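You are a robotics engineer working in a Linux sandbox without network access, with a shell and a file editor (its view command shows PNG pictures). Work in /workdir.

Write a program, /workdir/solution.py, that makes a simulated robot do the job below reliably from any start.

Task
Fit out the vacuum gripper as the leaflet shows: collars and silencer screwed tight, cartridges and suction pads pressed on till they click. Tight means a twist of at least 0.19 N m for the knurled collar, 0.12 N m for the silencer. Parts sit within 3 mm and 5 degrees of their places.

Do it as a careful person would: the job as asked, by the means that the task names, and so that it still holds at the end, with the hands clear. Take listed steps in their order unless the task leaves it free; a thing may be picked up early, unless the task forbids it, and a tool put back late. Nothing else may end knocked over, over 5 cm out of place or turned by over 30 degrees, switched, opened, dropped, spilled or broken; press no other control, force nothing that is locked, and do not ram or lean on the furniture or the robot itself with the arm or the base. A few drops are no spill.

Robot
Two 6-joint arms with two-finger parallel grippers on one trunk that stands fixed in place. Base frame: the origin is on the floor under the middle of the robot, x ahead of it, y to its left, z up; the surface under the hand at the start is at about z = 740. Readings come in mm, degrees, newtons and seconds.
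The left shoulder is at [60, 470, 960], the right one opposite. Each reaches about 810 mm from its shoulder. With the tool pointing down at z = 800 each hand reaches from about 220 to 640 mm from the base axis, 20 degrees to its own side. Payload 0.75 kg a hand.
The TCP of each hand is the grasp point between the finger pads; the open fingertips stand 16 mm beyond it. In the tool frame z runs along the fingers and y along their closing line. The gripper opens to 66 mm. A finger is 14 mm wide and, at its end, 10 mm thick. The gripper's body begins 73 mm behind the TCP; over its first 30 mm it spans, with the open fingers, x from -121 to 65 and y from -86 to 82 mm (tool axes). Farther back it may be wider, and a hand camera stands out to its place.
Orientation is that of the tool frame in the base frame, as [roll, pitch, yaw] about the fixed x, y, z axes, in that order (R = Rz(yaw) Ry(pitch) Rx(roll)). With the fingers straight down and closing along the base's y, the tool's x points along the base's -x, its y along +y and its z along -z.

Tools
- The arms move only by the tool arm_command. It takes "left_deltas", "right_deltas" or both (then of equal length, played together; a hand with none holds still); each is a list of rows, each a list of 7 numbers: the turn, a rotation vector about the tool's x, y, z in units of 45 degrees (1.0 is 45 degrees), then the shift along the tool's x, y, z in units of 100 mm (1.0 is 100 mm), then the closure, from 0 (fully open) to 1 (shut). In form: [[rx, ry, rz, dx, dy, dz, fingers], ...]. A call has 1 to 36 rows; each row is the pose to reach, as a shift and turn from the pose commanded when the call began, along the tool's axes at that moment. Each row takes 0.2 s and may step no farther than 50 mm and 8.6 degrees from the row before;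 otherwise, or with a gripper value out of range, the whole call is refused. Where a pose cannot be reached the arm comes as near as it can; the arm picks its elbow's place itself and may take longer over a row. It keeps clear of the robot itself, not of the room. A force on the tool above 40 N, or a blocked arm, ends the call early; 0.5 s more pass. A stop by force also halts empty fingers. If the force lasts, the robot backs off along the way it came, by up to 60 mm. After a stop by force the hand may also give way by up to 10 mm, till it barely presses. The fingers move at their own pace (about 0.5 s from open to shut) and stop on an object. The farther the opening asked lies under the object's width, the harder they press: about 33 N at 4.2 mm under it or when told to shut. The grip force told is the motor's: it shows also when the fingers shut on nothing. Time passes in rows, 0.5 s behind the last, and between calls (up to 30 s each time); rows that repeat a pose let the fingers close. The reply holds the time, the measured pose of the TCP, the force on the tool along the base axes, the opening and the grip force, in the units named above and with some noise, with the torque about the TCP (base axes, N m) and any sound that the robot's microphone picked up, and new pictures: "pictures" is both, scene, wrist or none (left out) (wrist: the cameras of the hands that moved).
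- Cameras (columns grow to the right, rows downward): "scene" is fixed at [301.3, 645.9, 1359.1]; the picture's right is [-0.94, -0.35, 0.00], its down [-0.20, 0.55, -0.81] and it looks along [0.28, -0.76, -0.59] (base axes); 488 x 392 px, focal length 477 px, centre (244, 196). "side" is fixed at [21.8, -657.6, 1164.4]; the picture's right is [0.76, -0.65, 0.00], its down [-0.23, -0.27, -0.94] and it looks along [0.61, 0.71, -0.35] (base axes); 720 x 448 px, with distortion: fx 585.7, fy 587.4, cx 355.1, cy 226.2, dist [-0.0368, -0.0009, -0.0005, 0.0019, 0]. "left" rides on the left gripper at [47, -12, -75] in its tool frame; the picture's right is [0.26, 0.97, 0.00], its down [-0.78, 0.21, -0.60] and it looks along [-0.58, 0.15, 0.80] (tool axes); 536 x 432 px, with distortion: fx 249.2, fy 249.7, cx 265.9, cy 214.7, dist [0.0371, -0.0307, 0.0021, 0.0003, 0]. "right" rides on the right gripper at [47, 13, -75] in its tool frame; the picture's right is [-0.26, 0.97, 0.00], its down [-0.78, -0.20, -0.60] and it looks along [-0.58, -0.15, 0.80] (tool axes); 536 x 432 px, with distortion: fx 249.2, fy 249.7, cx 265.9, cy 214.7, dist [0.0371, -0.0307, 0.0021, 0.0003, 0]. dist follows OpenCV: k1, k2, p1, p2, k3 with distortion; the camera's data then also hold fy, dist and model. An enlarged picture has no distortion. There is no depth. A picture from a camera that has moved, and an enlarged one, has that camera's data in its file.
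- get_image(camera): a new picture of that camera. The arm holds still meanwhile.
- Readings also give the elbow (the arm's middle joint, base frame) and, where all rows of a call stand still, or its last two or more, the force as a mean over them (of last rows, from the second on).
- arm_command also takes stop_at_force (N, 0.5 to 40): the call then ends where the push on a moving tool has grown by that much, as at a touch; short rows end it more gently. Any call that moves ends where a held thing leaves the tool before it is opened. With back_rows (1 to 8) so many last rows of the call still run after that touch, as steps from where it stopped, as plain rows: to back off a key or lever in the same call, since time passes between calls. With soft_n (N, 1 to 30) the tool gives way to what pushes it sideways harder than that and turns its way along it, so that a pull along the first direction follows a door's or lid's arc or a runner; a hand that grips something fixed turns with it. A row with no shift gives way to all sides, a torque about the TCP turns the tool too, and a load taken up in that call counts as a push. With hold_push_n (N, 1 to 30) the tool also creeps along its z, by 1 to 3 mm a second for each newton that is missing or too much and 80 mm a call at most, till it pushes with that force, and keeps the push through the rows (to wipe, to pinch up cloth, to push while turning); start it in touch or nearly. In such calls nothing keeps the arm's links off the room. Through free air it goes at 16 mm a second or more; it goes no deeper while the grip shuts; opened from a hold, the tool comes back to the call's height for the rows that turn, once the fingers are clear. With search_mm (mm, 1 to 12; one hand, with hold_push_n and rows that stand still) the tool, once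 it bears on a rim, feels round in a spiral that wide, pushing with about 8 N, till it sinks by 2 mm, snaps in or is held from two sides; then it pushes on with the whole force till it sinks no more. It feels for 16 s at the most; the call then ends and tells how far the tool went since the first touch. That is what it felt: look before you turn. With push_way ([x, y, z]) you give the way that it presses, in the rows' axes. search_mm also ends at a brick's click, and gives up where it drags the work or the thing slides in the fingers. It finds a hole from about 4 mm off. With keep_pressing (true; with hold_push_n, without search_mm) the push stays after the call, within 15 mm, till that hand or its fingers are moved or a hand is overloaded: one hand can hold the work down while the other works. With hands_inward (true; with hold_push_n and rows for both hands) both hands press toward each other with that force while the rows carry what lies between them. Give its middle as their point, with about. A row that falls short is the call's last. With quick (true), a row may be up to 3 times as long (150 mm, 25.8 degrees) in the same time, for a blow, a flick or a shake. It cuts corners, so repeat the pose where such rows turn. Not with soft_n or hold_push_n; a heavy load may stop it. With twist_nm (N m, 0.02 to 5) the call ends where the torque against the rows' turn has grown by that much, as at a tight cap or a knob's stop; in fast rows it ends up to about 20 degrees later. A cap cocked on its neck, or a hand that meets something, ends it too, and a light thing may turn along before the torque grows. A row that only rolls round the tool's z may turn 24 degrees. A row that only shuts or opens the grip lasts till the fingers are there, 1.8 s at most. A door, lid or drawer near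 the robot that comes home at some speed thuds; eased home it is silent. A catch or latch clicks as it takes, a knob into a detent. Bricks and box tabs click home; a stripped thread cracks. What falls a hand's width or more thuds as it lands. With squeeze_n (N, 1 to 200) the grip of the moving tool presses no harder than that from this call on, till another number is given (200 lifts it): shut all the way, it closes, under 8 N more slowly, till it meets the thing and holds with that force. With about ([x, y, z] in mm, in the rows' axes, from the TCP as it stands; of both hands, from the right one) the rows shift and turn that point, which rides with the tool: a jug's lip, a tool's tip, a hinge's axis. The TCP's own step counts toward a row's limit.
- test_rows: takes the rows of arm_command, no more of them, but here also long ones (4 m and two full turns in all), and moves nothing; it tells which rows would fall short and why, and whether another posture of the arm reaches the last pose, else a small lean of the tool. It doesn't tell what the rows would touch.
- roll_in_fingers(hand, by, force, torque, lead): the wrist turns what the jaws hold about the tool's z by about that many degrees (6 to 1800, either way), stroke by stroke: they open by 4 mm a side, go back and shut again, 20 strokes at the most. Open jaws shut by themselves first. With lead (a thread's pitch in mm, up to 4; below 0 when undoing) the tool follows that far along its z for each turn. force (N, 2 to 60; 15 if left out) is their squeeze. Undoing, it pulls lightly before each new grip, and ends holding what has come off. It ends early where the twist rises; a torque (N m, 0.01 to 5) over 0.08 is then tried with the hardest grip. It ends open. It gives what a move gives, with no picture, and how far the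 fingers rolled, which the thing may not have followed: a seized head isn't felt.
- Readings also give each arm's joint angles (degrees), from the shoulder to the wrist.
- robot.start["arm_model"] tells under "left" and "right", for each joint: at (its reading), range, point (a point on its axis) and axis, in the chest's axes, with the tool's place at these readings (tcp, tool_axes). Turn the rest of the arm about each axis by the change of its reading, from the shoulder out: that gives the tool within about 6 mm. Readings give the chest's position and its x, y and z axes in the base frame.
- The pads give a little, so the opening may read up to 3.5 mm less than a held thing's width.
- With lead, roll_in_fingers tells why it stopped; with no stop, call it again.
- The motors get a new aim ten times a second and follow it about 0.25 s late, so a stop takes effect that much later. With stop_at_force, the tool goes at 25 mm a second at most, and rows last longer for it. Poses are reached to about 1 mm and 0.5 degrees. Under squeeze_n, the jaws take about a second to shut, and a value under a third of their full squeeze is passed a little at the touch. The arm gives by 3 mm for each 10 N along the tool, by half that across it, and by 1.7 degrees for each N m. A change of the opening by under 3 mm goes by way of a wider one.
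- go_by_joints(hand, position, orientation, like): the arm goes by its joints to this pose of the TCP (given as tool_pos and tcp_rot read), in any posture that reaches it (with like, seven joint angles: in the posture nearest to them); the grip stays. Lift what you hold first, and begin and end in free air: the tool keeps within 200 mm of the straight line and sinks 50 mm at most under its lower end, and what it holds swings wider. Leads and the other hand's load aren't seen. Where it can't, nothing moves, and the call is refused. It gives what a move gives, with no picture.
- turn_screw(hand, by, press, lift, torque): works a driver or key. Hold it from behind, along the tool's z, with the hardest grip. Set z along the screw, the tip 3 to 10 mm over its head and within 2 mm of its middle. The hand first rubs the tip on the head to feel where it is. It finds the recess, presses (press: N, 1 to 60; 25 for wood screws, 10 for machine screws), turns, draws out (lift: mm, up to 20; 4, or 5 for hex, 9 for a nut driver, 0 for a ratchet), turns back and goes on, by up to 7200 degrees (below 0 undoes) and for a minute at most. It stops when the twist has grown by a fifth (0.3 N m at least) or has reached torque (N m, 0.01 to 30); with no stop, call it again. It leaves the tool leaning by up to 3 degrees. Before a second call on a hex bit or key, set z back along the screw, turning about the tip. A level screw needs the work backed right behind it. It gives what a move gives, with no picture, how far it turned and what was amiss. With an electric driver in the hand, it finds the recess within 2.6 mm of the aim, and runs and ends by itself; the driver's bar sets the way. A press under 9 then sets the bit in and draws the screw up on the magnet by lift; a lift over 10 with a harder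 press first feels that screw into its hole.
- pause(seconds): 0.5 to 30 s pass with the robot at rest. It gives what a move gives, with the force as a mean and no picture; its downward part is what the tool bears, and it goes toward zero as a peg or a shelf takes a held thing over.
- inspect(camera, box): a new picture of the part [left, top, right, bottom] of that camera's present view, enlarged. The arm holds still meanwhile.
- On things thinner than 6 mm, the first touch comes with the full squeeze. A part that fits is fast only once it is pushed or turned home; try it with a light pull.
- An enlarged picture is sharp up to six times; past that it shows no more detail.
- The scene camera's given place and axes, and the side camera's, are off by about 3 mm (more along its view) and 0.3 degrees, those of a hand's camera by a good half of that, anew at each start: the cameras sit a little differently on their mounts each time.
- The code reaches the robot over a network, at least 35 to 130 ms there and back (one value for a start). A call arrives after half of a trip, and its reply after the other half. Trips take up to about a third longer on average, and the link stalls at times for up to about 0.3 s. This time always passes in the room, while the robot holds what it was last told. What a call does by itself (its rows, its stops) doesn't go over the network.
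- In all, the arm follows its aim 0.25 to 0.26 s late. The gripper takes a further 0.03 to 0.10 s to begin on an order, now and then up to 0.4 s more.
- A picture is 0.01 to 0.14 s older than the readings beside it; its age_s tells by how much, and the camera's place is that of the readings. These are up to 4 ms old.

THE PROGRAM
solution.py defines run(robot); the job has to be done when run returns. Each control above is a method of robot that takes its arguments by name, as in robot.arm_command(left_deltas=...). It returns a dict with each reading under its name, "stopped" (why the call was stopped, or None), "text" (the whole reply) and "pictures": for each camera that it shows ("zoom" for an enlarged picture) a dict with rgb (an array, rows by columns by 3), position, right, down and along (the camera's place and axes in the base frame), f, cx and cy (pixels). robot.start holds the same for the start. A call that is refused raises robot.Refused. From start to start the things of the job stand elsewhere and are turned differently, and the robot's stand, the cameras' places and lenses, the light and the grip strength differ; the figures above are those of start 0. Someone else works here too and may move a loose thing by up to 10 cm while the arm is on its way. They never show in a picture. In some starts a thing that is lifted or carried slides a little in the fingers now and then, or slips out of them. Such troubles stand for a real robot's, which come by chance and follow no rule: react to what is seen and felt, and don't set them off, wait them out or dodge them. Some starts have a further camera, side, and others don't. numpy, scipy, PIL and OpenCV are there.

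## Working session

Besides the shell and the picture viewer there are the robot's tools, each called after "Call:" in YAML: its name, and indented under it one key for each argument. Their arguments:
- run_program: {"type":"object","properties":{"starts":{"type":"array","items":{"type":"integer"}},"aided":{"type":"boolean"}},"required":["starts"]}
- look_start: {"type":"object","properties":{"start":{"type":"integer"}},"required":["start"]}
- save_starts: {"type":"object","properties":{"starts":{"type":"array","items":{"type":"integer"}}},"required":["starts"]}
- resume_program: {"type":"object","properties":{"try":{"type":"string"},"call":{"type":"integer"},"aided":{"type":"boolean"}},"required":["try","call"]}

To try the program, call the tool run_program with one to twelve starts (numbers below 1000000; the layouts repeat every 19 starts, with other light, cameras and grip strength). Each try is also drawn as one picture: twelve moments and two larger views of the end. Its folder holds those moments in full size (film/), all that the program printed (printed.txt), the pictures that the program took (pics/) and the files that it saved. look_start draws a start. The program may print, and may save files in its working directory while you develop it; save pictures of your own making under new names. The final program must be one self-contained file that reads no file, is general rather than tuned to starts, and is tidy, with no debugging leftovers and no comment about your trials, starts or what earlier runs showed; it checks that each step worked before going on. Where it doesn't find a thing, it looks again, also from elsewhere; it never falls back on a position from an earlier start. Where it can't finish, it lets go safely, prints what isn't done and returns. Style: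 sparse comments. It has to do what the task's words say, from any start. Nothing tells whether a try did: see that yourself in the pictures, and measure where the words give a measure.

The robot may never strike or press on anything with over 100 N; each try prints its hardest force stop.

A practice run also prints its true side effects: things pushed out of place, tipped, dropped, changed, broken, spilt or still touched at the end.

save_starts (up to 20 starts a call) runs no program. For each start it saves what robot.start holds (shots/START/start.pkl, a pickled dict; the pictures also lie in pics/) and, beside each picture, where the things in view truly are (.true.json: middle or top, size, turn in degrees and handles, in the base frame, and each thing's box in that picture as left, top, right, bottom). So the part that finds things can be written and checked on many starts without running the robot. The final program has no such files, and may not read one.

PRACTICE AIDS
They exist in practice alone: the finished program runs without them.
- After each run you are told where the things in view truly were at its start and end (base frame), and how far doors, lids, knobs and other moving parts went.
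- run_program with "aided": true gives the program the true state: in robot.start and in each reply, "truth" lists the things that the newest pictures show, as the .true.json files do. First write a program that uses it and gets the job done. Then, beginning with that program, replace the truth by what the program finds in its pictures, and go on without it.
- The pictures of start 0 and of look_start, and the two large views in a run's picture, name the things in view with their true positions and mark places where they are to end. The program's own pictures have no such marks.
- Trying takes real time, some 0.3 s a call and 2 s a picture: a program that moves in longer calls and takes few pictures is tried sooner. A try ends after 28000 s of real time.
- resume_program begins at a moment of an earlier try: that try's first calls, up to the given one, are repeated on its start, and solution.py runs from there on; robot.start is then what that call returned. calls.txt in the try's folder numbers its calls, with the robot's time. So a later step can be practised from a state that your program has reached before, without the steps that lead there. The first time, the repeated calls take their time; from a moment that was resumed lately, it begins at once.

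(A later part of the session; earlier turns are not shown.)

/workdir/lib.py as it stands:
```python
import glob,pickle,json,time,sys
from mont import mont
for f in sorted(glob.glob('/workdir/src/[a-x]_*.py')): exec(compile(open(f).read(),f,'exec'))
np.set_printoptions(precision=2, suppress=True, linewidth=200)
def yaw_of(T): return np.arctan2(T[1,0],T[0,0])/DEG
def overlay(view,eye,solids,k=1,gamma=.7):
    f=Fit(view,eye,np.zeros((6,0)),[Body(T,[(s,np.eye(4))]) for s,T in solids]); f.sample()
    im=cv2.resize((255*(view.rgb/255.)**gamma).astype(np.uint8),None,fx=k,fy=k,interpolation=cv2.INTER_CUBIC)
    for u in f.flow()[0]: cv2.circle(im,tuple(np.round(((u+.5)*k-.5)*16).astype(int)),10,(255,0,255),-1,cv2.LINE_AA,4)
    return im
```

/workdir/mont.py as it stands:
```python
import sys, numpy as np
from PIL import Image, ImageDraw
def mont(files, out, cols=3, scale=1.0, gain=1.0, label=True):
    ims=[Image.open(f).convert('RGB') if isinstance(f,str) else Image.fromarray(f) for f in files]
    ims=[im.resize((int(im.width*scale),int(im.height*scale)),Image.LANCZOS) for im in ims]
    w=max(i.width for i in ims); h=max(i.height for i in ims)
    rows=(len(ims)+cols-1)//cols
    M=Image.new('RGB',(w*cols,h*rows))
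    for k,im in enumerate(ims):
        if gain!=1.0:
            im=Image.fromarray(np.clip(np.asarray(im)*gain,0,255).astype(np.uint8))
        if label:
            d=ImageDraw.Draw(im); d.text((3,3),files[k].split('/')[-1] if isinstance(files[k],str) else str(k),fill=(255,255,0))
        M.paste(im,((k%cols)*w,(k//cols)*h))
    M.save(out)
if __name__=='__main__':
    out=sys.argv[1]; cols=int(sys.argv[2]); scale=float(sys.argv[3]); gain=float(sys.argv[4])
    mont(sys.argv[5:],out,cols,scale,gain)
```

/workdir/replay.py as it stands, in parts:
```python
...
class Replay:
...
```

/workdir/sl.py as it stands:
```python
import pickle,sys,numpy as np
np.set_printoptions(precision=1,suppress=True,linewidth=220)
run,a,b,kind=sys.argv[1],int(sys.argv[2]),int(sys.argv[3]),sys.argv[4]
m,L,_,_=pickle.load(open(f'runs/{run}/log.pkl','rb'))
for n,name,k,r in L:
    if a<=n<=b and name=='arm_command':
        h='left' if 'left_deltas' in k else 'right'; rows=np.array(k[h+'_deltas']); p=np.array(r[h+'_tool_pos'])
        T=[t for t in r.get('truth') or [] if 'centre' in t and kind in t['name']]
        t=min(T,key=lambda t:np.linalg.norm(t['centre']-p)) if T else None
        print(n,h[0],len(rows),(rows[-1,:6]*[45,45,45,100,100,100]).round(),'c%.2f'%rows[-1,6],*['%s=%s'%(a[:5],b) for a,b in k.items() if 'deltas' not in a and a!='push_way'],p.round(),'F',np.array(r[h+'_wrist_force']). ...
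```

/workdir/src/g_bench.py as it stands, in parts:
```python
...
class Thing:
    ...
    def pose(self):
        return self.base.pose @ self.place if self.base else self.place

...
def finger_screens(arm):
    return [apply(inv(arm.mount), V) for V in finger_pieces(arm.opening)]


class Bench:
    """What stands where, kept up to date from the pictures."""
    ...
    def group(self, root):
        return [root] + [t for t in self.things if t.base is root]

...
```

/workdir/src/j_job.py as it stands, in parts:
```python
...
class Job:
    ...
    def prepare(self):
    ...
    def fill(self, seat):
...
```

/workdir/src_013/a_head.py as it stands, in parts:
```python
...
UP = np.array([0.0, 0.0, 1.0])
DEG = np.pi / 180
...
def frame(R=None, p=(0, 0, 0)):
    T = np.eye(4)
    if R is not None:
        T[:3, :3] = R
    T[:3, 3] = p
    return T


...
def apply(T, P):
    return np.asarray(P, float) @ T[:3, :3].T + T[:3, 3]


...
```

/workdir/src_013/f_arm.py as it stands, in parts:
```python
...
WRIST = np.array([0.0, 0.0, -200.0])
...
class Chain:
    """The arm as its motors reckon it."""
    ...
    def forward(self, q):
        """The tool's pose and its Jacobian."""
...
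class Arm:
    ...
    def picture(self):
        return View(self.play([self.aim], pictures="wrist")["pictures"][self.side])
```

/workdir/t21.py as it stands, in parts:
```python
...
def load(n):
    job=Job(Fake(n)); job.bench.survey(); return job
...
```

Call:
run_program:
  starts: [2,5,6,9]
  aided: true

```text
start 2: the program ran to its end; ended at 1683 s after 1029 calls; force stops 0; side effects: none; picture: runs/017_start2/film.png
truly, at the start (base frame, mm): spacer sleeve middle [633.0, 230.0, 765.0], turned 69.0 degrees; spacer sleeve middle [612.0, 174.0, 765.0], turned 69.0 degrees; spacer sleeve middle [581.0, 250.0, 765.0], turned 69.0 degrees; spacer sleeve middle [560.0, 194.0, 765.0], turned 69.0 degrees; knurled collar middle [529.0, 270.0, 760.0], turned 69.0 degrees; large suction pad middle [567.0, -156.0, 772.0], turned 101.0 degrees; knurled collar middle [507.0, 214.0, 760.0], turned 69.0 degrees; large suction pad middle [508.0, -241.0, 772.0], turned 101.0 degrees; knurled collar middle [476.0, 290.0, 760.0], turned 69.0 degrees; small suction pad middle [581.0, -226.0, 772.0], turned 101.0 degrees; knurled collar middle [455.0, 234.0, 760.0], turned 69.0 degrees; small suction pad middle [494.0, -170.0, 772.0], turned 101.0 degrees; silencer middle [656.0, -174.0, 784.0], turned 101.0 degrees; ejector cartridge middle [647.0, -127.0, 771.0], turned 101.0 degrees; filter cartridge middle [666.0, -221.0, 768.0], turned 101.0 degrees; brown mailer front wall middle [405.0, -670.0, 741.0], turned to 0.0 degrees (shut 90.0, open 0.0)
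truly, at the end (base frame, mm): spacer sleeve middle [560.0, -68.0, 815.0], turned 30.0 degrees; spacer sleeve middle [460.0, -68.0, 815.0], turned 56.0 degrees; spacer sleeve middle [460.0, 108.0, 815.0], turned 49.0 degrees; spacer sleeve middle [560.0, 108.0, 815.0], turned 62.0 degrees; knurled collar middle [560.0, -68.0, 832.0], turned -41.0 degrees; large suction pad middle [461.0, 109.0, 859.0], turned 136.0 degrees; knurled collar middle [460.0, -68.0, 832.0], turned 34.0 degrees; large suction pad middle [561.0, 107.0, 858.0], turned -173.0 degrees; knurled collar middle [460.0, 108.0, 832.0], turned 39.0 degrees; small suction pad middle [461.0, -67.0, 860.0], turned 122.0 degrees; knurled collar middle [560.0, 108.0, 832.0], turned 53.0 degrees; small suction pad middle [561.0, -67.0, 859.0], turned 106.0 degrees; silencer middle [510.0, 20.0, 822.0], turned 125.0 degrees; ejector cartridge middle [510.0, 64.0, 809.0], turned 126.0 degrees; filter cartridge middle [510.0, -24.0, 806.0], turned 117.0 degrees; brown mailer front wall middle [405.0, -670.0, 741.0], turned to 0.0 degrees (shut 90.0, open 0.0)
truly, parts that move: brown mailer front wall turns from 90 (shut) to 0 (open) degrees: 0 at the start, 0 to 0 on the way, 0 at the end

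start 5: the program ran to its end; ended at 1951 s after 1175 calls; force stops 0; side effects: none; picture: runs/017_start5/film.png
truly, at the start (base frame, mm): spacer sleeve middle [576.0, 223.0, 765.0], turned 88.0 degrees; spacer sleeve middle [574.0, 163.0, 765.0], turned 88.0 degrees; spacer sleeve middle [520.0, 225.0, 765.0], turned 88.0 degrees; spacer sleeve middle [518.0, 165.0, 765.0], turned 88.0 degrees; knurled collar middle [464.0, 226.0, 760.0], turned 88.0 degrees; large suction pad middle [585.0, -208.0, 772.0], turned 88.0 degrees; knurled collar middle [462.0, 167.0, 760.0], turned 88.0 degrees; large suction pad middle [508.0, -277.0, 772.0], turned 88.0 degrees; knurled collar middle [408.0, 228.0, 760.0], turned 88.0 degrees; small suction pad middle [582.0, -280.0, 772.0], turned 88.0 degrees; knurled collar middle [406.0, 168.0, 760.0], turned 88.0 degrees; small suction pad middle [511.0, -205.0, 772.0], turned 88.0 degrees; silencer middle [668.0, -247.0, 784.0], turned 88.0 degrees; ejector cartridge middle [669.0, -199.0, 771.0], turned 88.0 degrees; filter cartridge middle [666.0, -295.0, 768.0], turned 88.0 degrees; brown mailer front wall middle [405.0, -670.0, 741.0], turned to 0.0 degrees (shut 90.0, open 0.0)
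truly, at the end (base frame, mm): spacer sleeve middle [460.0, 108.0, 815.0], turned 71.0 degrees; spacer sleeve middle [460.0, -68.0, 815.0], turned 60.0 degrees; spacer sleeve middle [560.0, 108.0, 815.0], turned 77.0 degrees; spacer sleeve middle [560.0, -68.0, 815.0], turned 154.0 degrees; knurled collar middle [560.0, -68.0, 832.0], turned 13.0 degrees; large suction pad middle [460.0, 108.0, 859.0], turned 129.0 degrees; knurled collar middle [460.0, -68.0, 832.0], turned 60.0 degrees; large suction pad middle [561.0, 107.0, 859.0], turned 179.0 degrees; knurled collar middle [460.0, 108.0, 832.0], turned 69.0 degrees; small suction pad middle [461.0, -68.0, 858.0], turned 114.0 degrees; knurled collar middle [560.0, 108.0, 832.0], turned 81.0 degrees; small suction pad middle [561.0, -67.0, 859.0], turned 97.0 degrees; silencer middle [510.0, 20.0, 822.0], turned 123.0 degrees; ejector cartridge middle [510.0, 64.0, 809.0], turned 118.0 degrees; filter cartridge middle [510.0, -24.0, 807.0], turned 117.0 degrees; brown mailer front wall middle [405.0, -670.0, 741.0], turned to 0.0 degrees (shut 90.0, open 0.0)
truly, parts that move: brown mailer front wall turns from 90 (shut) to 0 (open) degrees: 0 at the start, 0 to 0 on the way, 0 at the end

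start 6: the program ran to its end; ended at 1645 s after 976 calls; force stops 0; side effects: none; picture: runs/017_start6/film.png
truly, at the start (base frame, mm): spacer sleeve middle [661.0, 219.0, 765.0], turned 73.0 degrees; spacer sleeve middle [644.0, 162.0, 765.0], turned 73.0 degrees; spacer sleeve middle [608.0, 235.0, 765.0], turned 73.0 degrees; spacer sleeve middle [590.0, 178.0, 765.0], turned 73.0 degrees; knurled collar middle [554.0, 251.0, 760.0], turned 73.0 degrees; large suction pad middle [506.0, -214.0, 772.0], turned 75.0 degrees; knurled collar middle [537.0, 194.0, 760.0], turned 73.0 degrees; large suction pad middle [416.0, -263.0, 772.0], turned 75.0 degrees; knurled collar middle [500.0, 267.0, 760.0], turned 73.0 degrees; small suction pad middle [487.0, -283.0, 772.0], turned 75.0 degrees; knurled collar middle [483.0, 210.0, 760.0], turned 73.0 degrees; small suction pad middle [435.0, -194.0, 772.0], turned 75.0 degrees; silencer middle [578.0, -271.0, 784.0], turned 75.0 degrees; ejector cartridge middle [590.0, -224.0, 771.0], turned 75.0 degrees; filter cartridge middle [565.0, -317.0, 768.0], turned 75.0 degrees; pad board middle [501.0, -249.0, 753.0], turned -105.0 degrees
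truly, at the end (base frame, mm): spacer sleeve middle [560.0, -68.0, 815.0], turned 38.0 degrees; spacer sleeve middle [460.0, -68.0, 815.0], turned 62.0 degrees; spacer sleeve middle [560.0, 108.0, 815.0], turned 61.0 degrees; spacer sleeve middle [460.0, 108.0, 815.0], turned 82.0 degrees; knurled collar middle [560.0, -68.0, 832.0], turned 3.0 degrees; large suction pad middle [460.0, 108.0, 859.0], turned 150.0 degrees; knurled collar middle [460.0, -68.0, 832.0], turned 40.0 degrees; large suction pad middle [561.0, 108.0, 860.0], turned 157.0 degrees; knurled collar middle [460.0, 108.0, 832.0], turned 45.0 degrees; small suction pad middle [460.0, -67.0, 858.0], turned 97.0 degrees; knurled collar middle [560.0, 108.0, 832.0], turned -78.0 degrees; small suction pad middle [562.0, -67.0, 860.0], turned 77.0 degrees; silencer middle [510.0, 20.0, 822.0], turned 87.0 degrees; ejector cartridge middle [510.0, 64.0, 809.0], turned 149.0 degrees; filter cartridge middle [510.0, -24.0, 806.0], turned 102.0 degrees; brown mailer front wall middle [406.0, -670.0, 741.0], turned to 0.0 degrees (shut 90.0, open 0.0)
truly, parts that move: brown mailer front wall turns from 90 (shut) to 0 (open) degrees: 0 at the start, 0 to 0 on the way, 0 at the end

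start 9: the program ran to its end; ended at 2109 s after 1339 calls; force stops 0; side effects: none; picture: runs/017_start9/film.png
truly, at the start (base frame, mm): spacer sleeve middle [586.0, 256.0, 765.0], turned 80.0 degrees; spacer sleeve middle [576.0, 197.0, 765.0], turned 80.0 degrees; spacer sleeve middle [531.0, 266.0, 765.0], turned 80.0 degrees; spacer sleeve middle [521.0, 207.0, 765.0], turned 80.0 degrees; knurled collar middle [476.0, 276.0, 760.0], turned 80.0 degrees; large suction pad middle [533.0, -161.0, 772.0], turned 77.0 degrees; knurled collar middle [466.0, 217.0, 760.0], turned 80.0 degrees; large suction pad middle [445.0, -215.0, 772.0], turned 77.0 degrees; knurled collar middle [421.0, 286.0, 760.0], turned 80.0 degrees; small suction pad middle [517.0, -231.0, 772.0], turned 77.0 degrees; knurled collar middle [411.0, 226.0, 760.0], turned 80.0 degrees; small suction pad middle [461.0, -145.0, 772.0], turned 77.0 degrees; silencer middle [607.0, -215.0, 784.0], turned 77.0 degrees; ejector cartridge middle [618.0, -168.0, 771.0], turned 77.0 degrees; filter cartridge middle [596.0, -262.0, 768.0], turned 77.0 degrees; pad board middle [529.0, -197.0, 753.0], turned -103.0 degrees
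truly, at the end (base frame, mm): spacer sleeve middle [560.0, -68.0, 815.0], turned 84.0 degrees; spacer sleeve middle [460.0, -68.0, 815.0], turned 59.0 degrees; spacer sleeve middle [460.0, 108.0, 815.0], turned 69.0 degrees; spacer sleeve middle [560.0, 108.0, 815.0], turned 76.0 degrees; knurled collar middle [560.0, -68.0, 832.0], turned -138.0 degrees; large suction pad middle [461.0, 107.0, 858.0], turned 136.0 degrees; knurled collar middle [460.0, -68.0, 832.0], turned 25.0 degrees; large suction pad middle [561.0, 108.0, 858.0], turned 152.0 degrees; knurled collar middle [460.0, 108.0, 832.0], turned -1.0 degrees; small suction pad middle [461.0, -67.0, 859.0], turned 96.0 degrees; knurled collar middle [560.0, 108.0, 832.0], turned 66.0 degrees; small suction pad middle [561.0, -68.0, 859.0], turned 78.0 degrees; silencer middle [510.0, 20.0, 822.0], turned 87.0 degrees; ejector cartridge middle [511.0, 64.0, 809.0], turned 104.0 degrees; filter cartridge middle [510.0, -24.0, 806.0], turned 99.0 degrees; brown mailer front wall middle [405.0, -670.0, 741.0], turned to 0.0 degrees (shut 90.0, open 0.0)
truly, parts that move: brown mailer front wall turns from 90 (shut) to 0 (open) degrees: 0 at the start, 0 to 0 on the way, 0 at the end; brown mailer left outer wall turns from 90 (shut) to 0 (open) degrees: -0 at the start, -0 to -0 on the way, -0 at the end
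```

```bash
cd /workdir; for s in 2 5 6 9; do echo "-- $s"; grep -E "TROUBLE|SEEK|SEARCH|found|sightings|boards moved|END|thud|left the|done False" runs/017_start$s/out.txt | cut -c1-260; grep "gauge" runs/017_start$s/out.txt | tail -4 | cut -c1-140; done
```

```text
-- 2
#46 t96 SEEK .8, 960.6] | chest axes: [[1.0, 0.0, 0.0], [0.0, 1.0, 0.0], [0.0, 0.0, 1.0]] | stopped in row 3 (right hand): it sank and bears again, or is held from two sides; the commanded pose is now the measured one
#692 t1171 !! None stopped in row 6 (right hand): the held thing left the tool; the commanded pose is now the measured one
#692 t1171 TROUBLE stopped in row 6 (right hand): the held thing left the tool; the commanded pose is now the measured one ['tighten', 'screw', 'roll', 'play']
#702 t1188 boards moved [array([-1. ,  0.4,  0.6]), array([-0.9,  0.1, -0. ])]
#711 t1208 TROUBLE stopped in row 8 (right hand): the arm was blocked (hand on something outside); the commanded pose is now the measured one ['tighten', 'screw', 'roll', 'play']
#720 t1221 boards moved [array([-0., -0.,  0.]), array([-1.2,  0.1, -0.1])]
#1029 t1682 END []
#911 t1532   gauge 0.59 n74 35.1 home 36 true large su [561.0, 107.0, 858.0] d[-2.7 -4.5  0. ] yaw -173.0 tilt 5
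#952 t1591   gauge 0.38 n87 41.1 home 36 true large su [461.0, 109.0, 859.0] d[-2.7 -2.5  1. ] yaw 136.0 tilt 7
#981 t1626   gauge 0.47 n88 38.2 home 36 true small su [561.0, -67.0, 859.0] d[-2.6 -2.5  1. ] yaw 106.0 tilt 8
#1021 t1670   gauge 0.58 n72 39.8 home 36 true small su [461.0, -67.0, 860.0] d[-2.6 -2.5  2. ] yaw 122.0 tilt 7
-- 5
#73 t142 !! None stopped in row 13 (left hand): the held thing left the tool; the commanded pose is now the measured one
#73 t142 TROUBLE stopped in row 13 (left hand): the held thing left the tool; the commanded pose is now the measured one ['tighten', 'screw', 'roll', 'play']
#82 t156 boards moved [array([-0.5, -0.7,  0.4]), array([ 1.6, -0.5,  0.5])]
#94 t179 !! None stopped in row 10 (left hand): the held thing left the tool; the commanded pose is now the measured one
#94 t179 TROUBLE stopped in row 10 (left hand): the held thing left the tool; the commanded pose is now the measured one ['tighten', 'screw', 'roll', 'play']
#95 t180 !! None stopped in row 1 (left hand): the held thing left the tool; the commanded pose is now the measured one
#95 t180 TROUBLE stopped in row 1 (left hand): the held thing left the tool; the commanded pose is now the measured one ['withdraw', 'play']
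#105 t196 boards moved [array([-0.5, -0.2, -0. ]), array([ 1.5, -0.4,  1. ])]
#136 t248 TROUBLE the fingers did not close on the silencer ['tighten', 'screw']
#145 t261 boards moved [array([-0.5, -0.5,  0.1]), array([ 2.8, -1.1,  0.4])]
#433 t707 SEEK 0.3, 959.9] | chest axes: [[1.0, 0.0, 0.0], [0.0, 1.0, 0.0], [0.0, 0.0, 1.0]] | stopped in row 3 (left hand): it sank and bears again, or is held from two sides; the commanded pose is now the measured one
#510 t830 !! None stopped in row 5 (left hand): the held thing left the tool; the commanded pose is now the measured one
#510 t830 TROUBLE stopped in row 5 (left hand): the held thing left the tool; the commanded pose is now the measured one ['tighten', 'screw', 'roll', 'play']
#518 t842 boards moved [array([-0.7,  0.7,  0.9]), array([-0.5,  0.1,  0.3])]
#534 t875 !! None stopped in row 15 (left hand): the held thing left the tool; the commanded pose is now the measured one
#534 t875 TROUBLE stopped in row 15 (left hand): the held thing left the tool; the commanded pose is now the measured one ['tighten', 'screw', 'roll', 'play']
#544 t889 boards moved [array([-0.8,  1.1,  0.9]), array([ 0. , -0.1, -0.1])]
#742 t1240 !! None stopped in row 7 (right hand): the held thing left the tool; the commanded pose is now the measured one
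#742 t1240 TROUBLE stopped in row 7 (right hand): the held thing left the tool; the commanded pose is now the measured one ['tighten', 'screw', 'roll', 'play']
#753 t1258 boards moved [array([-1. ,  0.4,  2.3]), array([ 0.6, -0.6,  0.2])]
#782 t1312 !! None stopped in row 8 (right hand): the held thing left the tool; the commanded pose is now the measured one
#782 t1312 TROUBLE stopped in row 8 (right hand): the held thing left the tool; the commanded pose is now the measured one ['tighten', 'screw', 'roll', 'play']
#792 t1326 boards moved [array([-0. ,  1.1,  0.7]), array([-0.1,  0.4,  0.3])]
#807 t1356 TROUBLE the fingers did not close on the collar ['tighten', 'screw']
#818 t1373 boards moved [array([-0.1, -0. ,  0. ]), array([0.2, 0.2, 0.2])]
#848 t1435 !! None stopped in row 6 (right hand): the held thing left the tool; the commanded pose is now the measured one
#848 t1435 TROUBLE stopped in row 6 (right hand): the held thing left the tool; the commanded pose is now the measured one ['tighten', 'screw', 'roll', 'play']
#856 t1449 boards moved [array([ 0. , -0. , -0.1]), array([-0.5,  0.6,  0.2])]
#1175 t1951 END []
#1055 t1793   gauge 0.51 n74 35.7 home 36 true large su [561.0, 107.0, 859.0] d[ 2.5 -1.   1. ] yaw 179.0 tilt 8
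#1094 t1852   gauge 0.73 n88 35.9 home 36 true large su [460.0, 108.0, 859.0] d[ 1.5 -0.3  1. ] yaw 129.0 tilt 1
#1128 t1894   gauge 0.46 n87 37.9 home 36 true small su [561.0, -67.0, 859.0] d[3. 1. 1.] yaw 97.0 tilt 7
#1167 t1939   gauge 0.66 n71 35.0 home 36 true small su [461.0, -68.0, 858.0] d[ 3.  -0.3  0. ] yaw 114.0 tilt 4
-- 6
#112 t236 TROUBLE the ejector is not where it was ['fetch', 'grasp', 'see']
#121 t249 boards moved [array([-2. ,  2.8,  0. ]), array([-0. ,  0.5,  0. ])]
#121 t249 SEARCH ejector [410.5   4.8 740. ]
#122 t249   sightings [(np.float32(0.85), [410.0, -46.0, 740.0], 1), (np.float32(0.82), [413.0, -53.0, 782.0], -1), (np.float32(0.63), [425.0, -75.0, 750.0], 0), (np.float32(0.58), [395.0, -28.0, 750.0], 0)]
#122 t249   found [409.6 -46.1 740. ] [0. 0. 1.] None [([400.0, -44.0, 761.0], 0)]
#846 t1457 SEEK xes: [[1.0, 0.0, 0.0001], [0.0, 1.0, 0.0], [-0.0001, 0.0, 1.0]] | heard: snap | stopped in row 3 (left hand): it sank and bears again, or is held from two sides; the commanded pose is now the measured one
#976 t1645 END []
#849 t1460   gauge 0.76 n75 36.7 home 36 true large su [561.0, 108.0, 860.0] d[-8.1  0.8  2. ] yaw 157.0 tilt 3
#907 t1552   gauge 0.79 n63 36.0 home 36 true large su [460.0, 108.0, 859.0] d[-9.1  1.4  1. ] yaw 150.0 tilt 1
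#938 t1596   gauge 0.36 n88 38.7 home 36 true small su [562.0, -67.0, 860.0] d[-8.2  1.8  2. ] yaw 77.0 tilt 8
#968 t1633   gauge 0.63 n74 35.3 home 36 true small su [460.0, -67.0, 858.0] d[-10.2   2.4   0. ] yaw 97.0 tilt 2
-- 9
#65 t126 !! None stopped in row 10 (left hand): the held thing left the tool; the commanded pose is now the measured one
#65 t126 TROUBLE stopped in row 10 (left hand): the held thing left the tool; the commanded pose is now the measured one ['tighten', 'screw', 'roll', 'play']
#74 t141 boards moved [array([-0.1, -0.5,  0.1]), array([-1.2,  0.6, -0.1])]
#90 t170 TROUBLE the fingers did not close on the silencer ['tighten', 'screw']
#99 t184 boards moved [array([-0. , -0.7,  0.2]), array([-1.3,  0.7, -0.2])]
#120 t230 !! None stopped in row 19 (left hand): the held thing left the tool; the commanded pose is now the measured one
#120 t230 TROUBLE stopped in row 19 (left hand): the held thing left the tool; the commanded pose is now the measured one ['tighten', 'screw', 'roll', 'play']
#130 t246 boards moved [array([-0.1, -0.6,  0.3]), array([-1.2,  0.5, -0.3])]
#142 t268 !! None stopped in row 7 (left hand): the held thing left the tool; the commanded pose is now the measured one
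#142 t268 TROUBLE stopped in row 7 (left hand): the held thing left the tool; the commanded pose is now the measured one ['tighten', 'screw', 'roll', 'play']
#152 t284 boards moved [array([ 0. , -0.7,  0.2]), array([-1.1,  0.5, -0.3])]
#164 t303 !! None stopped in row 3 (left hand): the held thing left the tool; the commanded pose is now the measured one
#164 t303 TROUBLE stopped in row 3 (left hand): the held thing left the tool; the commanded pose is now the measured one ['tighten', 'screw', 'roll', 'play']
#173 t317 boards moved [array([-0. , -0.8,  0.3]), array([-1.1,  0.7, -0.2])]
#300 t517 SEEK st axes: [[1.0, 0.0, 0.0002], [0.0, 1.0, 0.0001], [-0.0002, -0.0001, 1.0]] | stopped in row 3 (right hand): it sank and bears again, or is held from two sides; the commanded pose is now the measured one
#592 t885 !! None stopped in row 7 (left hand): the held thing left the tool; the commanded pose is now the measured one
#592 t885 TROUBLE stopped in row 7 (left hand): the held thing left the tool; the commanded pose is now the measured one ['tighten', 'screw', 'roll', 'play']
#602 t900 boards moved [array([ 0.6, -1.2,  0.6]), array([-0.2,  0.8, -0.1])]
#657 t1013 !! None stopped in row 14 (left hand): the held thing left the tool; the commanded pose is now the measured one
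#657 t1013 TROUBLE stopped in row 14 (left hand): the held thing left the tool; the commanded pose is now the measured one ['tighten', 'screw', 'roll', 'play']
#666 t1026 boards moved [array([ 0.5, -0.9,  0.7]), array([ 0., -0., -0.])]
#898 t1418 !! None stopped in row 8 (right hand): the held thing left the tool; the commanded pose is now the measured one
#898 t1418 TROUBLE stopped in row 8 (right hand): the held thing left the tool; the commanded pose is now the measured one ['tighten', 'screw', 'roll', 'play']
#908 t1432 boards moved [array([ 0.8, -1.7,  0.5]), array([-0.6, -1.4,  0.3])]
#931 t1476 !! None stopped in row 3 (right hand): the held thing left the tool; the commanded pose is now the measured one
#931 t1476 TROUBLE stopped in row 3 (right hand): the held thing left the tool; the commanded pose is now the measured one ['tighten', 'screw', 'roll', 'play']
#942 t1492 boards moved [array([ 0. , -0.1,  0. ]), array([-0.1, -1.7,  0.3])]
#962 t1526 !! None stopped in row 11 (right hand): the held thing left the tool; the commanded pose is now the measured one
#962 t1526 TROUBLE stopped in row 11 (right hand): the held thing left the tool; the commanded pose is now the measured one ['tighten', 'screw', 'roll', 'play']
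#972 t1540 boards moved [array([-0., -0., -0.]), array([-0.3, -1.5,  0.1])]
#1339 t2109 END []
#1187 t1901   gauge 0.64 n74 35.1 home 36 true large su [561.0, 108.0, 858.0] d[-7.1  2.3  0. ] yaw 152.0 tilt 5
#1258 t2004   gauge 0.64 n62 34.3 home 36 true large su [461.0, 107.0, 858.0] d[-7.1  1.2  0. ] yaw 136.0 tilt 8
#1293 t2054   gauge 0.55 n90 35.5 home 36 true small su [561.0, -68.0, 859.0] d[-6.8  2.3  1. ] yaw 78.0 tilt 3
#1331 t2097   gauge 0.46 n74 37.7 home 36 true small su [461.0, -67.0, 859.0] d[-6.8  3.2  1. ] yaw 96.0 tilt 8
```

```bash
cd /workdir; for s in 0 6 12; do grep "gauge" runs/013_start$s/out.txt | tail -4 | sed -E 's/.*true//; s/d\[.*\]//' | tr '\n' '|'; echo; done; python3 sl.py 017_start2 938 953 pad | cut -c1-200; grep -E "^#(9[3-5][0-9]) " runs/017_start2/out.txt | cut -c1-170
```

```text
 large su [560.0, 108.0, 858.0]  yaw 161.0 tilt 1| large su [459.0, 108.0, 858.0]  yaw 155.0 tilt 3| small su [560.0, -68.0, 858.0]  yaw 81.0 tilt 1| small su [460.0, -68.0, 858.0]  yaw 100.0 tilt 3|
 large su [561.0, 108.0, 858.0]  yaw 176.0 tilt 5| large su [460.0, 108.0, 858.0]  yaw 135.0 tilt 1| small su [562.0, -67.0, 858.0]  yaw 76.0 tilt 8| small su [460.0, -68.0, 858.0]  yaw 96.0 tilt 1|
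 large su [460.0, 208.0, 858.0]  yaw 128.0 tilt 2| large su [360.0, 209.0, 858.0]  yaw 128.0 tilt 3| small su [460.0, 32.0, 858.0]  yaw 72.0 tilt 3| small su [360.0, 32.0, 858.0]  yaw 90.0 tilt 2|
938 r 2 [ 0.  1. -0.  3.  0.  2.] c1.00 [453. 102. 885.] F [-6. -8. -1.] o 39.1 g32 ([459, 108, 871], 136, 1)  
939 r 2 [ 0. -0.  0.  2. -1.  5.] c1.00 [454. 104. 884.] F [-3. -6.  3.] o 39.4 g32 ([460, 108, 868], 136, 0)  
940 r 2 [ 0.  0.  0.  1. -0.  2.] c1.00 [455. 103. 881.] F [-5. -6.  4.] o 39.4 g33 ([460, 108, 867], 136, 0)  
941 r 2 [ 0.  0.  0.  1. -0.  2.] c1.00 [456. 105. 880.] F [-5. -8.  4.] o 39.4 g33 ([460, 108, 867], 136, 1)  
942 r 2 [ 0.  0.  0.  2. -0.  2.] c1.00 [455. 105. 880.] F [-5. -7.  4.] o 39.4 g33 ([460, 108, 866], 136, 1)  
943 r 2 [ 0.  0.  0.  2. -0.  2.] c1.00 [455. 105. 880.] F [-4. -4.  6.] o 39.4 g33 ([460, 108, 865], 136, 1)  
944 r 2 [ 0.  0.  0.  2. -0.  3.] c1.00 [457. 104. 880.] F [-4. -6.  8.] o 39.4 g33 ([461, 109, 864], 136, 3)  
945 r 2 [ 0.  0.  0.  2. -0.  3.] c1.00 [456. 107. 878.] F [-6. -8. 10.] o 39.4 g33 ([461, 109, 864], 136, 4)  
946 r 2 [ 0.  0.  0.  2. -0.  3.] c1.00 [457. 107. 878.] F [-4. -5. 10.] o 39.4 g33 ([461, 110, 864], 136, 6)  
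947 r 2 [ 0.  0.  0.  2. -0.  3.] c1.00 [457. 108. 877.] F [-6. -9. 11.] o 39.4 g33 ([461, 110, 863], 136, 8)  
948 r 2 [ 0.  0.  0.  2. -0.  3.] c1.00 [458. 108. 873.] F [-0.  0. 11.] o 39.4 g33 ([461, 110, 859], 136, 9) snap 
949 r 2 [ -0.  -2.   0. -18.   1. -16.] c1.00 [458. 108. 873.] F [-1. -3.  0.] o 39.4 g33 ([461, 110, 859], 136, 9)  
950 r 1 [0. 0. 0. 0. 0. 0.] c0.15 [458. 108. 873.] F [-5. -7. -0.] o 56.1 g0 ([461, 109, 859], 136, 7)  
951 r 5 [ -0.  -1.   0. -32.   3. -41.] c0.15 [459. 106. 902.] F [ 1.  2. -4.] o 56.1 g0 ([461, 109, 859], 136, 7)  
952 r 1 [0. 0. 0. 0. 0. 0.] c0.15 pictu=wrist [459. 106. 903.] F [ 1.  1. -2.] o 56.1 g0 ([461, 109, 859], 136, 7)  
953 r 17 [  13.   15.   18.  207. -198.  -75.] c0.33 [ 491. -175.  854.] F [1. 1. 3.] o 44.4 g0 ([494, -170, 772], 101, 0)  
#932 t1568   lift 3 calls [ 0.5 -0.8 22.5] o 39.1
#932 t1568 INSERT large pad (-50, 88) tilt 36
#934 t1573  look 0.66 n486 [ 0.2  0.4 -0.8] [ 0.  -0.1  0.2] collar 0.71 frame 0.75 sleeve board 0.76
#934 t1573   grip 0.81 n73 [-0.6 -0.2  0.2] [ 0.1 -0.6] o 39.1 true large su [456.0, 112.0, 906.0] d[-4.  -3.5  0.2] yaw 136.0 tilt 1
#936 t1575  look 0.68 n445 [0.3 0.2 0.1] [0. 0. 0.] collar 0.77 frame 0.71 sleeve board 0.71
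#936 t1575   grip 0.82 n74 [-0.1 -0.1  0.1] [-0. -0.] o 39.1 true large su [460.0, 107.0, 883.0] d[-4.  -3.7  0.7] yaw 136.0 tilt 1
#938 t1577   lower 2 calls [0.5 0.1 2.7] F -0.6
#943 t1582   sink 5 calls [ 0.3  1.4 -4.1] F 6.2
#948 t1587 !! snap None
#948 t1587   sink 5 calls [3.  4.7 0.3] F 10.8
#952 t1591  look 0.61 n480 [ 0.2 -0.  -0.8] [-0.1 -0.  -0. ] large pad 0.36 frame 0.69 sleeve board 0.74
#952 t1591   gauge 0.38 n87 41.1 home 36 true large su [461.0, 109.0, 859.0] d[-2.7 -2.5  1. ] yaw 136.0 tilt 7
#952 t1591 done True
#952 t1591 ===== small pad (50, -88)
#952 t1591 route 0.1s right None
#954 t1596  look 0.81 n402 [-0.4 -0.2  0.4] [ 0.2  0.1 -0.2] small pad 0.82 frame 0.54 pad board 0.90
#954 t1596 PICK right small pad [ 496.9 -167.1  754. ] tilt 21
#956 t1598  look 0.79 n343 [ 0.3 -1.   0. ] [-0.1  0.1 -0.1] small pad 0.84 frame 0.65 pad board 0.83
#957 t1599   lower 1 calls [ 0.1 -0.7 -1. ] F 2.1
```

```bash
cd /workdir; python3 sl.py 017_start9 55 92 silencer | cut -c1-190 | grep -v "^\(6[6-9]\|7[0-9]\) "
```

```text
55 l 32 [  16.  -10.  104.  459. -596.   98.] c0.48 [504.  23. 905.] F [-6.  6. -0.] o 33.9 g0 ([510, 20, 827], 102, 0)  
56 l 1 [0. 0. 0. 0. 0. 0.] c0.48 pictu=wrist [505.  23. 905.] F [-3.  2.  0.] o 33.9 g0 ([510, 20, 827], 102, 0)  
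57 l 3 [ 0.  2.  0. 10. -2. 43.] c0.48 [506.  22. 864.] F [ 1. -2.  3.] o 33.9 g0 ([510, 20, 827], 102, 0)  
58 l 1 [0. 0. 0. 0. 0. 0.] c0.48 pictu=wrist [505.  22. 864.] F [ 2. -1.  4.] o 33.9 g0 ([510, 20, 827], 102, 0)  
59 l 2 [-0.  1.  0.  3. -1. 17.] c0.48 [506.  20. 842.] F [-9.  9. -0.] o 33.9 g0 ([510, 20, 827], 102, 0)  
60 l 2 [  0.  -2.   0.  -8.  -1. -14.] c0.48 [507.  18. 838.] F [ 13. -13.  -2.] o 33.9 g0 ([510, 20, 827], 102, 0)  
61 l 2 [  0.  -0.  -0.  -2.   0. -10.] c0.48 [506.  19. 847.] F [-1.  0. -3.] o 33.9 g0 ([510, 20, 827], 102, 0)  
62 l 2 [ 0. -1. -0. -2.  0. -6.] c0.48 [506.  16. 856.] F [ 12. -12.  -2.] o 33.9 g0 ([510, 20, 827], 102, 0)  
63 l 2 [-0.  0.  0.  0. -0. -2.] c0.48 [506.  19. 857.] F [ 4. -4. -2.] o 33.9 g0 ([510, 20, 827], 102, 0)  
64 l 1 [0. 0. 0. 0. 0. 0.] c1.00 squee=18 [507.  17. 867.] F [-6.  6. -3.] o 18.5 g16 ([511, 19, 831], 102, 0)  
65 l 10 [  0.   0. 144.   0.  -0.  -0.] c1.00 twist=0.068 [507.  20. 870.] F [-6.  6. -1.] o 0.0 g22 ([510, 20, 826], -29, 0)  e is now the measured one
80 l 1 [0. 0. 0. 0. 0. 0.] c1.00 squee=18 [507.  19. 859.] F [-8.  9. -1.] o 18.8 g15 ([510, 20, 826], -29, 0)  
81 l 10 [  0.   0. 144.   0.  -0.  -0.] c1.00 twist=0.068 [508.  19. 859.] F [ 5. -5.  6.] o 19.5 g17 ([510, 20, 825], -180, 0)  
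82 l 1 [0. 0. 0. 0. 0. 0.] c0.52 [506.  19. 855.] F [-9.  9. -1.] o 31.9 g0 ([510, 20, 825], -180, 0)  
83 l 13 [ 0.  0. 80.  0. -0. -0.] c0.52 twist=5.0 [504.  18. 853.] F [ 2. -2.  0.] o 31.9 g0 ([510, 20, 825], -180, 0)  
84 l 2 [  1.   2.  -0.   4.  -8. -17.] c0.52 [508.  16. 864.] F [  9. -10.  -0.] o 31.9 g0 ([510, 20, 825], -180, 0)  
85 l 2 [ -2.  -2.  -0. -10.   8.  23.] c0.52 [504.  20. 852.] F [-10.  10.   0.] o 31.9 g0 ([510, 20, 825], -180, 0)  
86 l 2 [  2.   2.  -0.   7.  -8. -19.] c0.52 [508.  18. 857.] F [ 7. -7. -2.] o 31.9 g0 ([510, 20, 825], -180, 0)  
87 l 2 [-0. -0.  0.  1.  4. -2.] c0.52 [507.  19. 855.] F [ 9. -8. -1.] o 31.9 g0 ([510, 20, 825], -180, 0)  
88 l 2 [-0. -0.  0.  1.  1. -2.] c0.52 [505.  19. 858.] F [-1.  0. -3.] o 31.9 g0 ([510, 20, 825], -180, 0)  
89 l 2 [ 0.  1.  0.  2. -2.  0.] c0.52 [507.  17. 867.] F [-5.  6. -2.] o 31.9 g0 ([510, 20, 825], -180, 0)  
90 l 1 [0. 0. 0. 0. 0. 0.] c1.00 squee=18 [507.  12. 868.] F [ 7. -8.  5.] o 0.3 g22 ([510, 20, 826], -175, 0)  
91 l 2 [ 0.  1.  0.  5.  1. -2.] c1.00 [506.  11. 870.] F [-3.  3. -0.] o 0.3 g23 ([510, 20, 826], -175, 0)  
92 l 1 [0. 0. 0. 0. 0. 0.] c1.00 [506.  11. 873.] F [-2.  0.  0.] o 0.3 g23 ([510, 20, 826], -175, 0)  
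```

```bash
cd /workdir; cat > t31.py <<'E'
from lib import *
np.set_printoptions(precision=1,suppress=True,linewidth=200)
run,a,b=sys.argv[1],int(sys.argv[2]),int(sys.argv[3])
m,L,_,E=pickle.load(open(f'runs/{run}/log.pkl','rb')); st=E[0]
for n,nm,k,r in L:
    if a<=n<=b and nm=='arm_command':
        h='left' if 'left_deltas' in k else 'right'; ch=Chain(m[h],frame(np.transpose(st["chest axes"]), [0,0,960]))
        q=np.radians(r[h+'_joint angles'])[ch.joints]; T=ch.forward(q)[0]
        print(n,len(k[h+'_deltas']),(np.array(k[h+'_deltas'][-1][:6])*[45,45,45,100,100,100]),q/DEG,'%.1f'%np.linalg.norm(apply(T,WRIST)-ch.points[1]),'z%.0f'%T[2,3],'t%.1f'%r['t'])
E
python3 t31.py 017_start9 55 65; python3 t31.py 017_start9 80 92; python3 - <<'E'
import pickle,glob,numpy as np
for run in sorted(glob.glob('/workdir/runs/017*'))+['/workdir/runs/013_start%d'%k for k in (0,6,12)]:
    L=pickle.load(open(run+'/log.pkl','rb'))[1]
    t=[r['truth'] for n,nm,k,r in L if r.get('truth')][-1]
    print(run[-11:],[(x['name'][:5],x['tilt']) for x in t if 'tilt' in x and x['tilt']>0])
print([x for x in t if 'pad' in x['name']][0])
E
```

```text
55 32 [  16.1  -10.5  104.   458.7 -595.8   97.7] [45.6 58.6 25.  -1.3 83.1  3.9] 601.5 z905 t112.4
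56 1 [0. 0. 0. 0. 0. 0.] [45.6 58.6 25.  -1.3 83.   3.9] 601.5 z905 t113.2
57 3 [ 0.1  1.7  0.1 10.5 -1.9 43.3] [45.6 60.4 29.2 -1.3 78.2  3.9] 598.4 z863 t114.5
58 1 [0. 0. 0. 0. 0. 0.] [45.6 60.4 29.3 -1.3 78.1  3.9] 598.3 z863 t115.2
59 2 [-0.   0.6  0.1  3.2 -1.5 17.3] [45.6 62.  29.9 -1.2 76.9  4. ] 597.8 z842 t116.3
60 2 [  0.2  -2.2   0.1  -8.3  -1.2 -14.4] [45.7 62.1 30.5 -1.2 75.2  4.1] 597.2 z839 t117.2
61 2 [ 0.  -0.3 -0.  -2.   0.1 -9.8] [45.7 61.8 29.6 -1.2 76.7  4. ] 598.0 z847 t118.2
62 2 [ 0.  -0.5 -0.  -2.3  0.  -5.9] [45.7 60.4 30.9 -1.3 75.6  4.2] 596.9 z855 t119.1
63 2 [-0.   0.1  0.   0.3 -0.2 -2.1] [45.7 60.1 31.1 -1.3 75.9  4.2] 596.7 z857 t120.1
64 1 [0. 0. 0. 0. 0. 0.] [45.7 60.1 29.4 -1.3 77.2  4.1] 598.2 z866 t121.5
65 10 [  0.1   0.  144.1   0.2  -0.1  -0. ] [  45.6   59.3   30.4   -1.5   77.  -137.1] 597.4 z869 t125.8
80 1 [0. 0. 0. 0. 0. 0.] [45.7 61.2 28.8 -1.4 77.3  4. ] 598.7 z858 t154.5
81 10 [  0.1   0.  144.    0.2  -0.1  -0. ] [  45.7   60.9   29.4   -1.4   76.9 -139.6] 598.3 z858 t157.9
82 1 [0. 0. 0. 0. 0. 0.] [  45.7   60.9   29.8   -1.2   76.9 -139.8] 597.9 z855 t159.2
83 13 [ 0.1  0.  80.2  0.1 -0.1 -0. ] [ 45.8  61.   29.9  -1.2  76.7 139.5] 597.9 z854 t162.6
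84 2 [  1.4   1.5  -0.3   4.1  -7.8 -16.8] [ 45.8  60.9  28.3  -1.2  77.3 139.8] 599.2 z864 t163.5
85 2 [ -2.   -2.4  -0.  -10.3   8.   22.8] [ 45.8  61.5  29.3  -1.2  77.8 139.8] 598.4 z851 t164.5
86 2 [  1.9   2.2  -0.1   7.3  -8.3 -18.9] [ 45.6  61.4  28.7  -1.3  76.8 139.8] 598.9 z856 t165.6
87 2 [-0.4 -0.4  0.3  0.8  3.8 -1.7] [ 45.6  60.8  30.1  -1.3  76.2 139.8] 597.7 z855 t166.5
88 2 [-0.  -0.   0.1  0.8  0.9 -2. ] [ 45.7  60.2  30.8  -1.3  76.5 139.9] 597.1 z857 t167.7
89 2 [ 0.5  0.6  0.   2.2 -1.5  0.3] [ 45.7  60.1  29.2  -1.3  76.9 139.9] 598.4 z868 t168.7
90 1 [0. 0. 0. 0. 0. 0.] [ 46.2  59.8  29.5  -1.2  76.3 139.8] 598.2 z870 t170.2
91 2 [ 0.3  0.6  0.2  4.6  1.4 -2.5] [ 46.2  59.7  29.5  -1.2  76.  139.8] 598.2 z871 t171.2
92 1 [0. 0. 0. 0. 0. 0.] [ 46.2  59.8  29.1  -1.2  76.4 139.8] 598.5 z872 t171.9
/017_start2 [('large', 7), ('large', 5), ('small', 7), ('small', 8), ('eject', 1), ('filte', 2)]
/017_start5 [('large', 1), ('large', 8), ('small', 4), ('small', 7), ('eject', 2), ('filte', 2)]
/017_start6 [('large', 1), ('large', 3), ('small', 2), ('small', 8), ('eject', 2), ('filte', 2)]
/017_start9 [('large', 8), ('large', 5), ('small', 8), ('small', 3), ('eject', 3), ('filte', 2)]
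/013_start0 [('large', 3), ('large', 1), ('small', 3), ('small', 1)]
/013_start6 [('large', 1), ('large', 5), ('small', 1), ('small', 8), ('filte', 1)]
013_start12 [('large', 3), ('large', 2), ('small', 2), ('small', 3), ('eject', 1), ('filte', 1)]
{'name': 'large suction pad', 'centre': [360.0, 209.0, 858.0], 'size': [42.0, 42.0, 36.0], 'yaw': 128.0, 'tilt': 3, 'foot_top_z': [839.0, 878.0]}
```

```bash
cd /workdir; cat > t32.py <<'E'
from lib import *
np.set_printoptions(precision=2,suppress=True,linewidth=200)
for pat in ('013','017'):
  R=[]
  for run in glob.glob('runs/%s_*'%pat):
    m,L,_,E=pickle.load(open(f'{run}/log.pkl','rb')); st=E[0]; last={}
    ch={h:Chain(m[h],frame(np.transpose(st["chest axes"]), [0,0,960])) for h in ('left','right')}
    for n,nm,k,r in L:
        if nm!='arm_command': continue
        h='left' if 'left_deltas' in k else 'right'; rows=np.array(k[h+'_deltas'])
        q=np.radians(r[h+'_joint angles'])[ch[h].joints]; T=ch[h].forward(q)[0]
        if h in last and not r.get('stopped') and 'hold_push_n' not in k and abs(rows[:,[0,1,3,4,5]]).max()<.004:
            kind=0 if k.get('pictures') else 1 if abs(rows[:,2]).max()>.1 and rows[0,6]<1 else 2 if rows[0,6]==1 and 'squeeze_n' in k else 3 if abs(rows[:,2]).max()<.1 else 4
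            R.append((kind,np.linalg.norm(apply(T,WRIST)-ch[h].points[1]),(q-last[h][0])[2]/DEG,(q-last[h][0])[1]/DEG,T[2,3]-last[h][1][2,3]))
        last[h]=(q,T)
  R=np.array(R)
  for kind,name in enumerate(('picture','roll open','shut','open','roll shut')):
    s=''
    for lo,hi in ((300,500),(500,560),(560,585),(585,595),(595,607)):
        v=R[(R[:,0]==kind)&(R[:,1]>lo)&(R[:,1]<=hi)]
        s+=' | %d n%3d el %.2f dz %4.1f±%.1f mx%4.1f'%(lo,len(v),v[:,2].std(),v[:,4].mean(),v[:,4].std(),abs(v[:,4]).max()) if len(v) else ''
    print(pat,'%-9s'%name,s)
E
python3 t32.py
```

```text
013 picture    | 300 n196 el 0.10 dz -0.5±0.6 mx 2.2 | 500 n200 el 0.08 dz -0.3±0.8 mx 3.2 | 560 n237 el 0.12 dz -0.4±1.0 mx 3.2 | 585 n 92 el 0.15 dz -0.2±0.9 mx 3.3 | 595 n 55 el 0.21 dz -0.2±1.2 mx 4.0
013 roll open  | 300 n 77 el 0.17 dz -0.1±0.9 mx 4.2 | 500 n 94 el 0.18 dz -0.3±1.2 mx 4.3 | 560 n 71 el 0.27 dz -0.2±1.3 mx 5.7 | 585 n 57 el 0.36 dz -0.4±1.9 mx 5.4 | 595 n 89 el 0.71 dz -1.5±3.2 mx11.0
013 shut       | 300 n124 el 0.16 dz -0.1±0.6 mx 2.8 | 500 n131 el 0.23 dz -0.2±1.1 mx 4.0 | 560 n 97 el 0.33 dz -0.3±1.2 mx 5.7 | 585 n 62 el 0.44 dz -0.1±2.0 mx 6.0 | 595 n 74 el 0.68 dz -0.1±2.3 mx 6.3
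013 open       | 300 n 95 el 0.08 dz -0.0±0.4 mx 2.2 | 500 n127 el 0.15 dz -0.2±1.4 mx10.7 | 560 n130 el 0.24 dz -0.5±2.0 mx17.1 | 585 n 66 el 0.28 dz -0.6±2.9 mx21.0 | 595 n 75 el 0.49 dz  0.0±2.7 mx15.4
013 roll shut  | 300 n 49 el 0.17 dz -0.8±0.5 mx 2.2 | 500 n 61 el 0.24 dz -0.9±0.7 mx 3.1 | 560 n 45 el 0.26 dz -0.7±0.7 mx 2.0 | 585 n 41 el 0.42 dz  0.9±2.4 mx 8.0 | 595 n 49 el 0.62 dz  0.7±2.7 mx 8.4
017 picture    | 300 n 75 el 0.10 dz -0.4±0.5 mx 1.7 | 500 n 77 el 0.08 dz -0.5±0.8 mx 3.0 | 560 n179 el 0.17 dz -0.5±1.1 mx 6.1 | 585 n 79 el 0.15 dz  0.0±0.9 mx 2.8 | 595 n 83 el 0.15 dz -0.0±0.8 mx 2.7
017 roll open  | 500 n 43 el 0.07 dz  0.1±0.7 mx 1.8 | 560 n 32 el 0.24 dz  0.4±1.5 mx 4.1 | 585 n 14 el 0.31 dz  0.0±1.7 mx 3.8 | 595 n117 el 0.65 dz -0.1±3.2 mx 8.3
017 shut       | 300 n 31 el 0.06 dz -0.1±0.4 mx 1.0 | 500 n 69 el 0.08 dz -0.1±0.7 mx 3.1 | 560 n 57 el 0.13 dz -0.1±1.2 mx 5.5 | 585 n 14 el 0.38 dz -0.2±1.9 mx 5.1 | 595 n140 el 0.61 dz -0.6±3.6 mx11.5
017 open       | 300 n 28 el 0.28 dz  0.0±0.9 mx 2.6 | 500 n 56 el 0.11 dz -0.0±0.6 mx 3.5 | 560 n 90 el 0.14 dz -0.3±0.8 mx 3.3 | 585 n 29 el 0.32 dz -0.6±1.6 mx 5.9 | 595 n158 el 0.52 dz -0.2±2.3 mx 8.2
017 roll shut  | 500 n 32 el 0.11 dz -0.7±0.8 mx 2.0 | 560 n 26 el 0.33 dz -0.8±1.1 mx 2.9 | 585 n  6 el 0.21 dz -1.0±1.7 mx 3.0 | 595 n 84 el 0.79 dz  1.5±3.2 mx 9.0
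```

```bash
cd /workdir; cat > t33.py <<'E'
from replay import *
run=sys.argv[1]; R=Replay(run); out=[]
h0=Bench.height_of; l0=Bench.look
def look(s,arm,view=None):
    view=view or arm.picture(); r=l0(s,arm,view); s.last=view; return r
def h(s,arm,part):
    r=h0(s,arm,part); n,_,_,rep=R.L[R.i-1]
    tr=min((t for t in rep['truth'] if part.kind.split()[0] in t['name'] and 'board' not in t['name']),key=lambda t:np.linalg.norm(t['centre']-part.pose[:3,3]-UP*10))
    out.append(dict(n=n,file=rep['file'],eye=arm.pose@arm.mount,fingers=finger_screens(arm),kind=part.kind,pose=part.pose,screens=[(t.kind,t.pose) for t in s.group(s.frame) if t is not part],truth=tr,frame=s.frame.pose,tool=arm.pose)); return r
Bench.height_of=h; Bench.look=look; Job.report=lambda s,w:0
try:
    job=Job(R); job.prepare()
    for seat in job.seats: job.fill(seat)
except Done as e: print('diverged',e)
pickle.dump(out,open('v/g_%s.pkl'%run,'wb')); print(run,len(out))
E
(for s in 2 5; do python3 t33.py 017_start$s; done) & (for s in 6 9; do python3 t33.py 017_start$s; done); wait
```

```text
017_start6 20
017_start2 20
017_start9 22
017_start5 20
```

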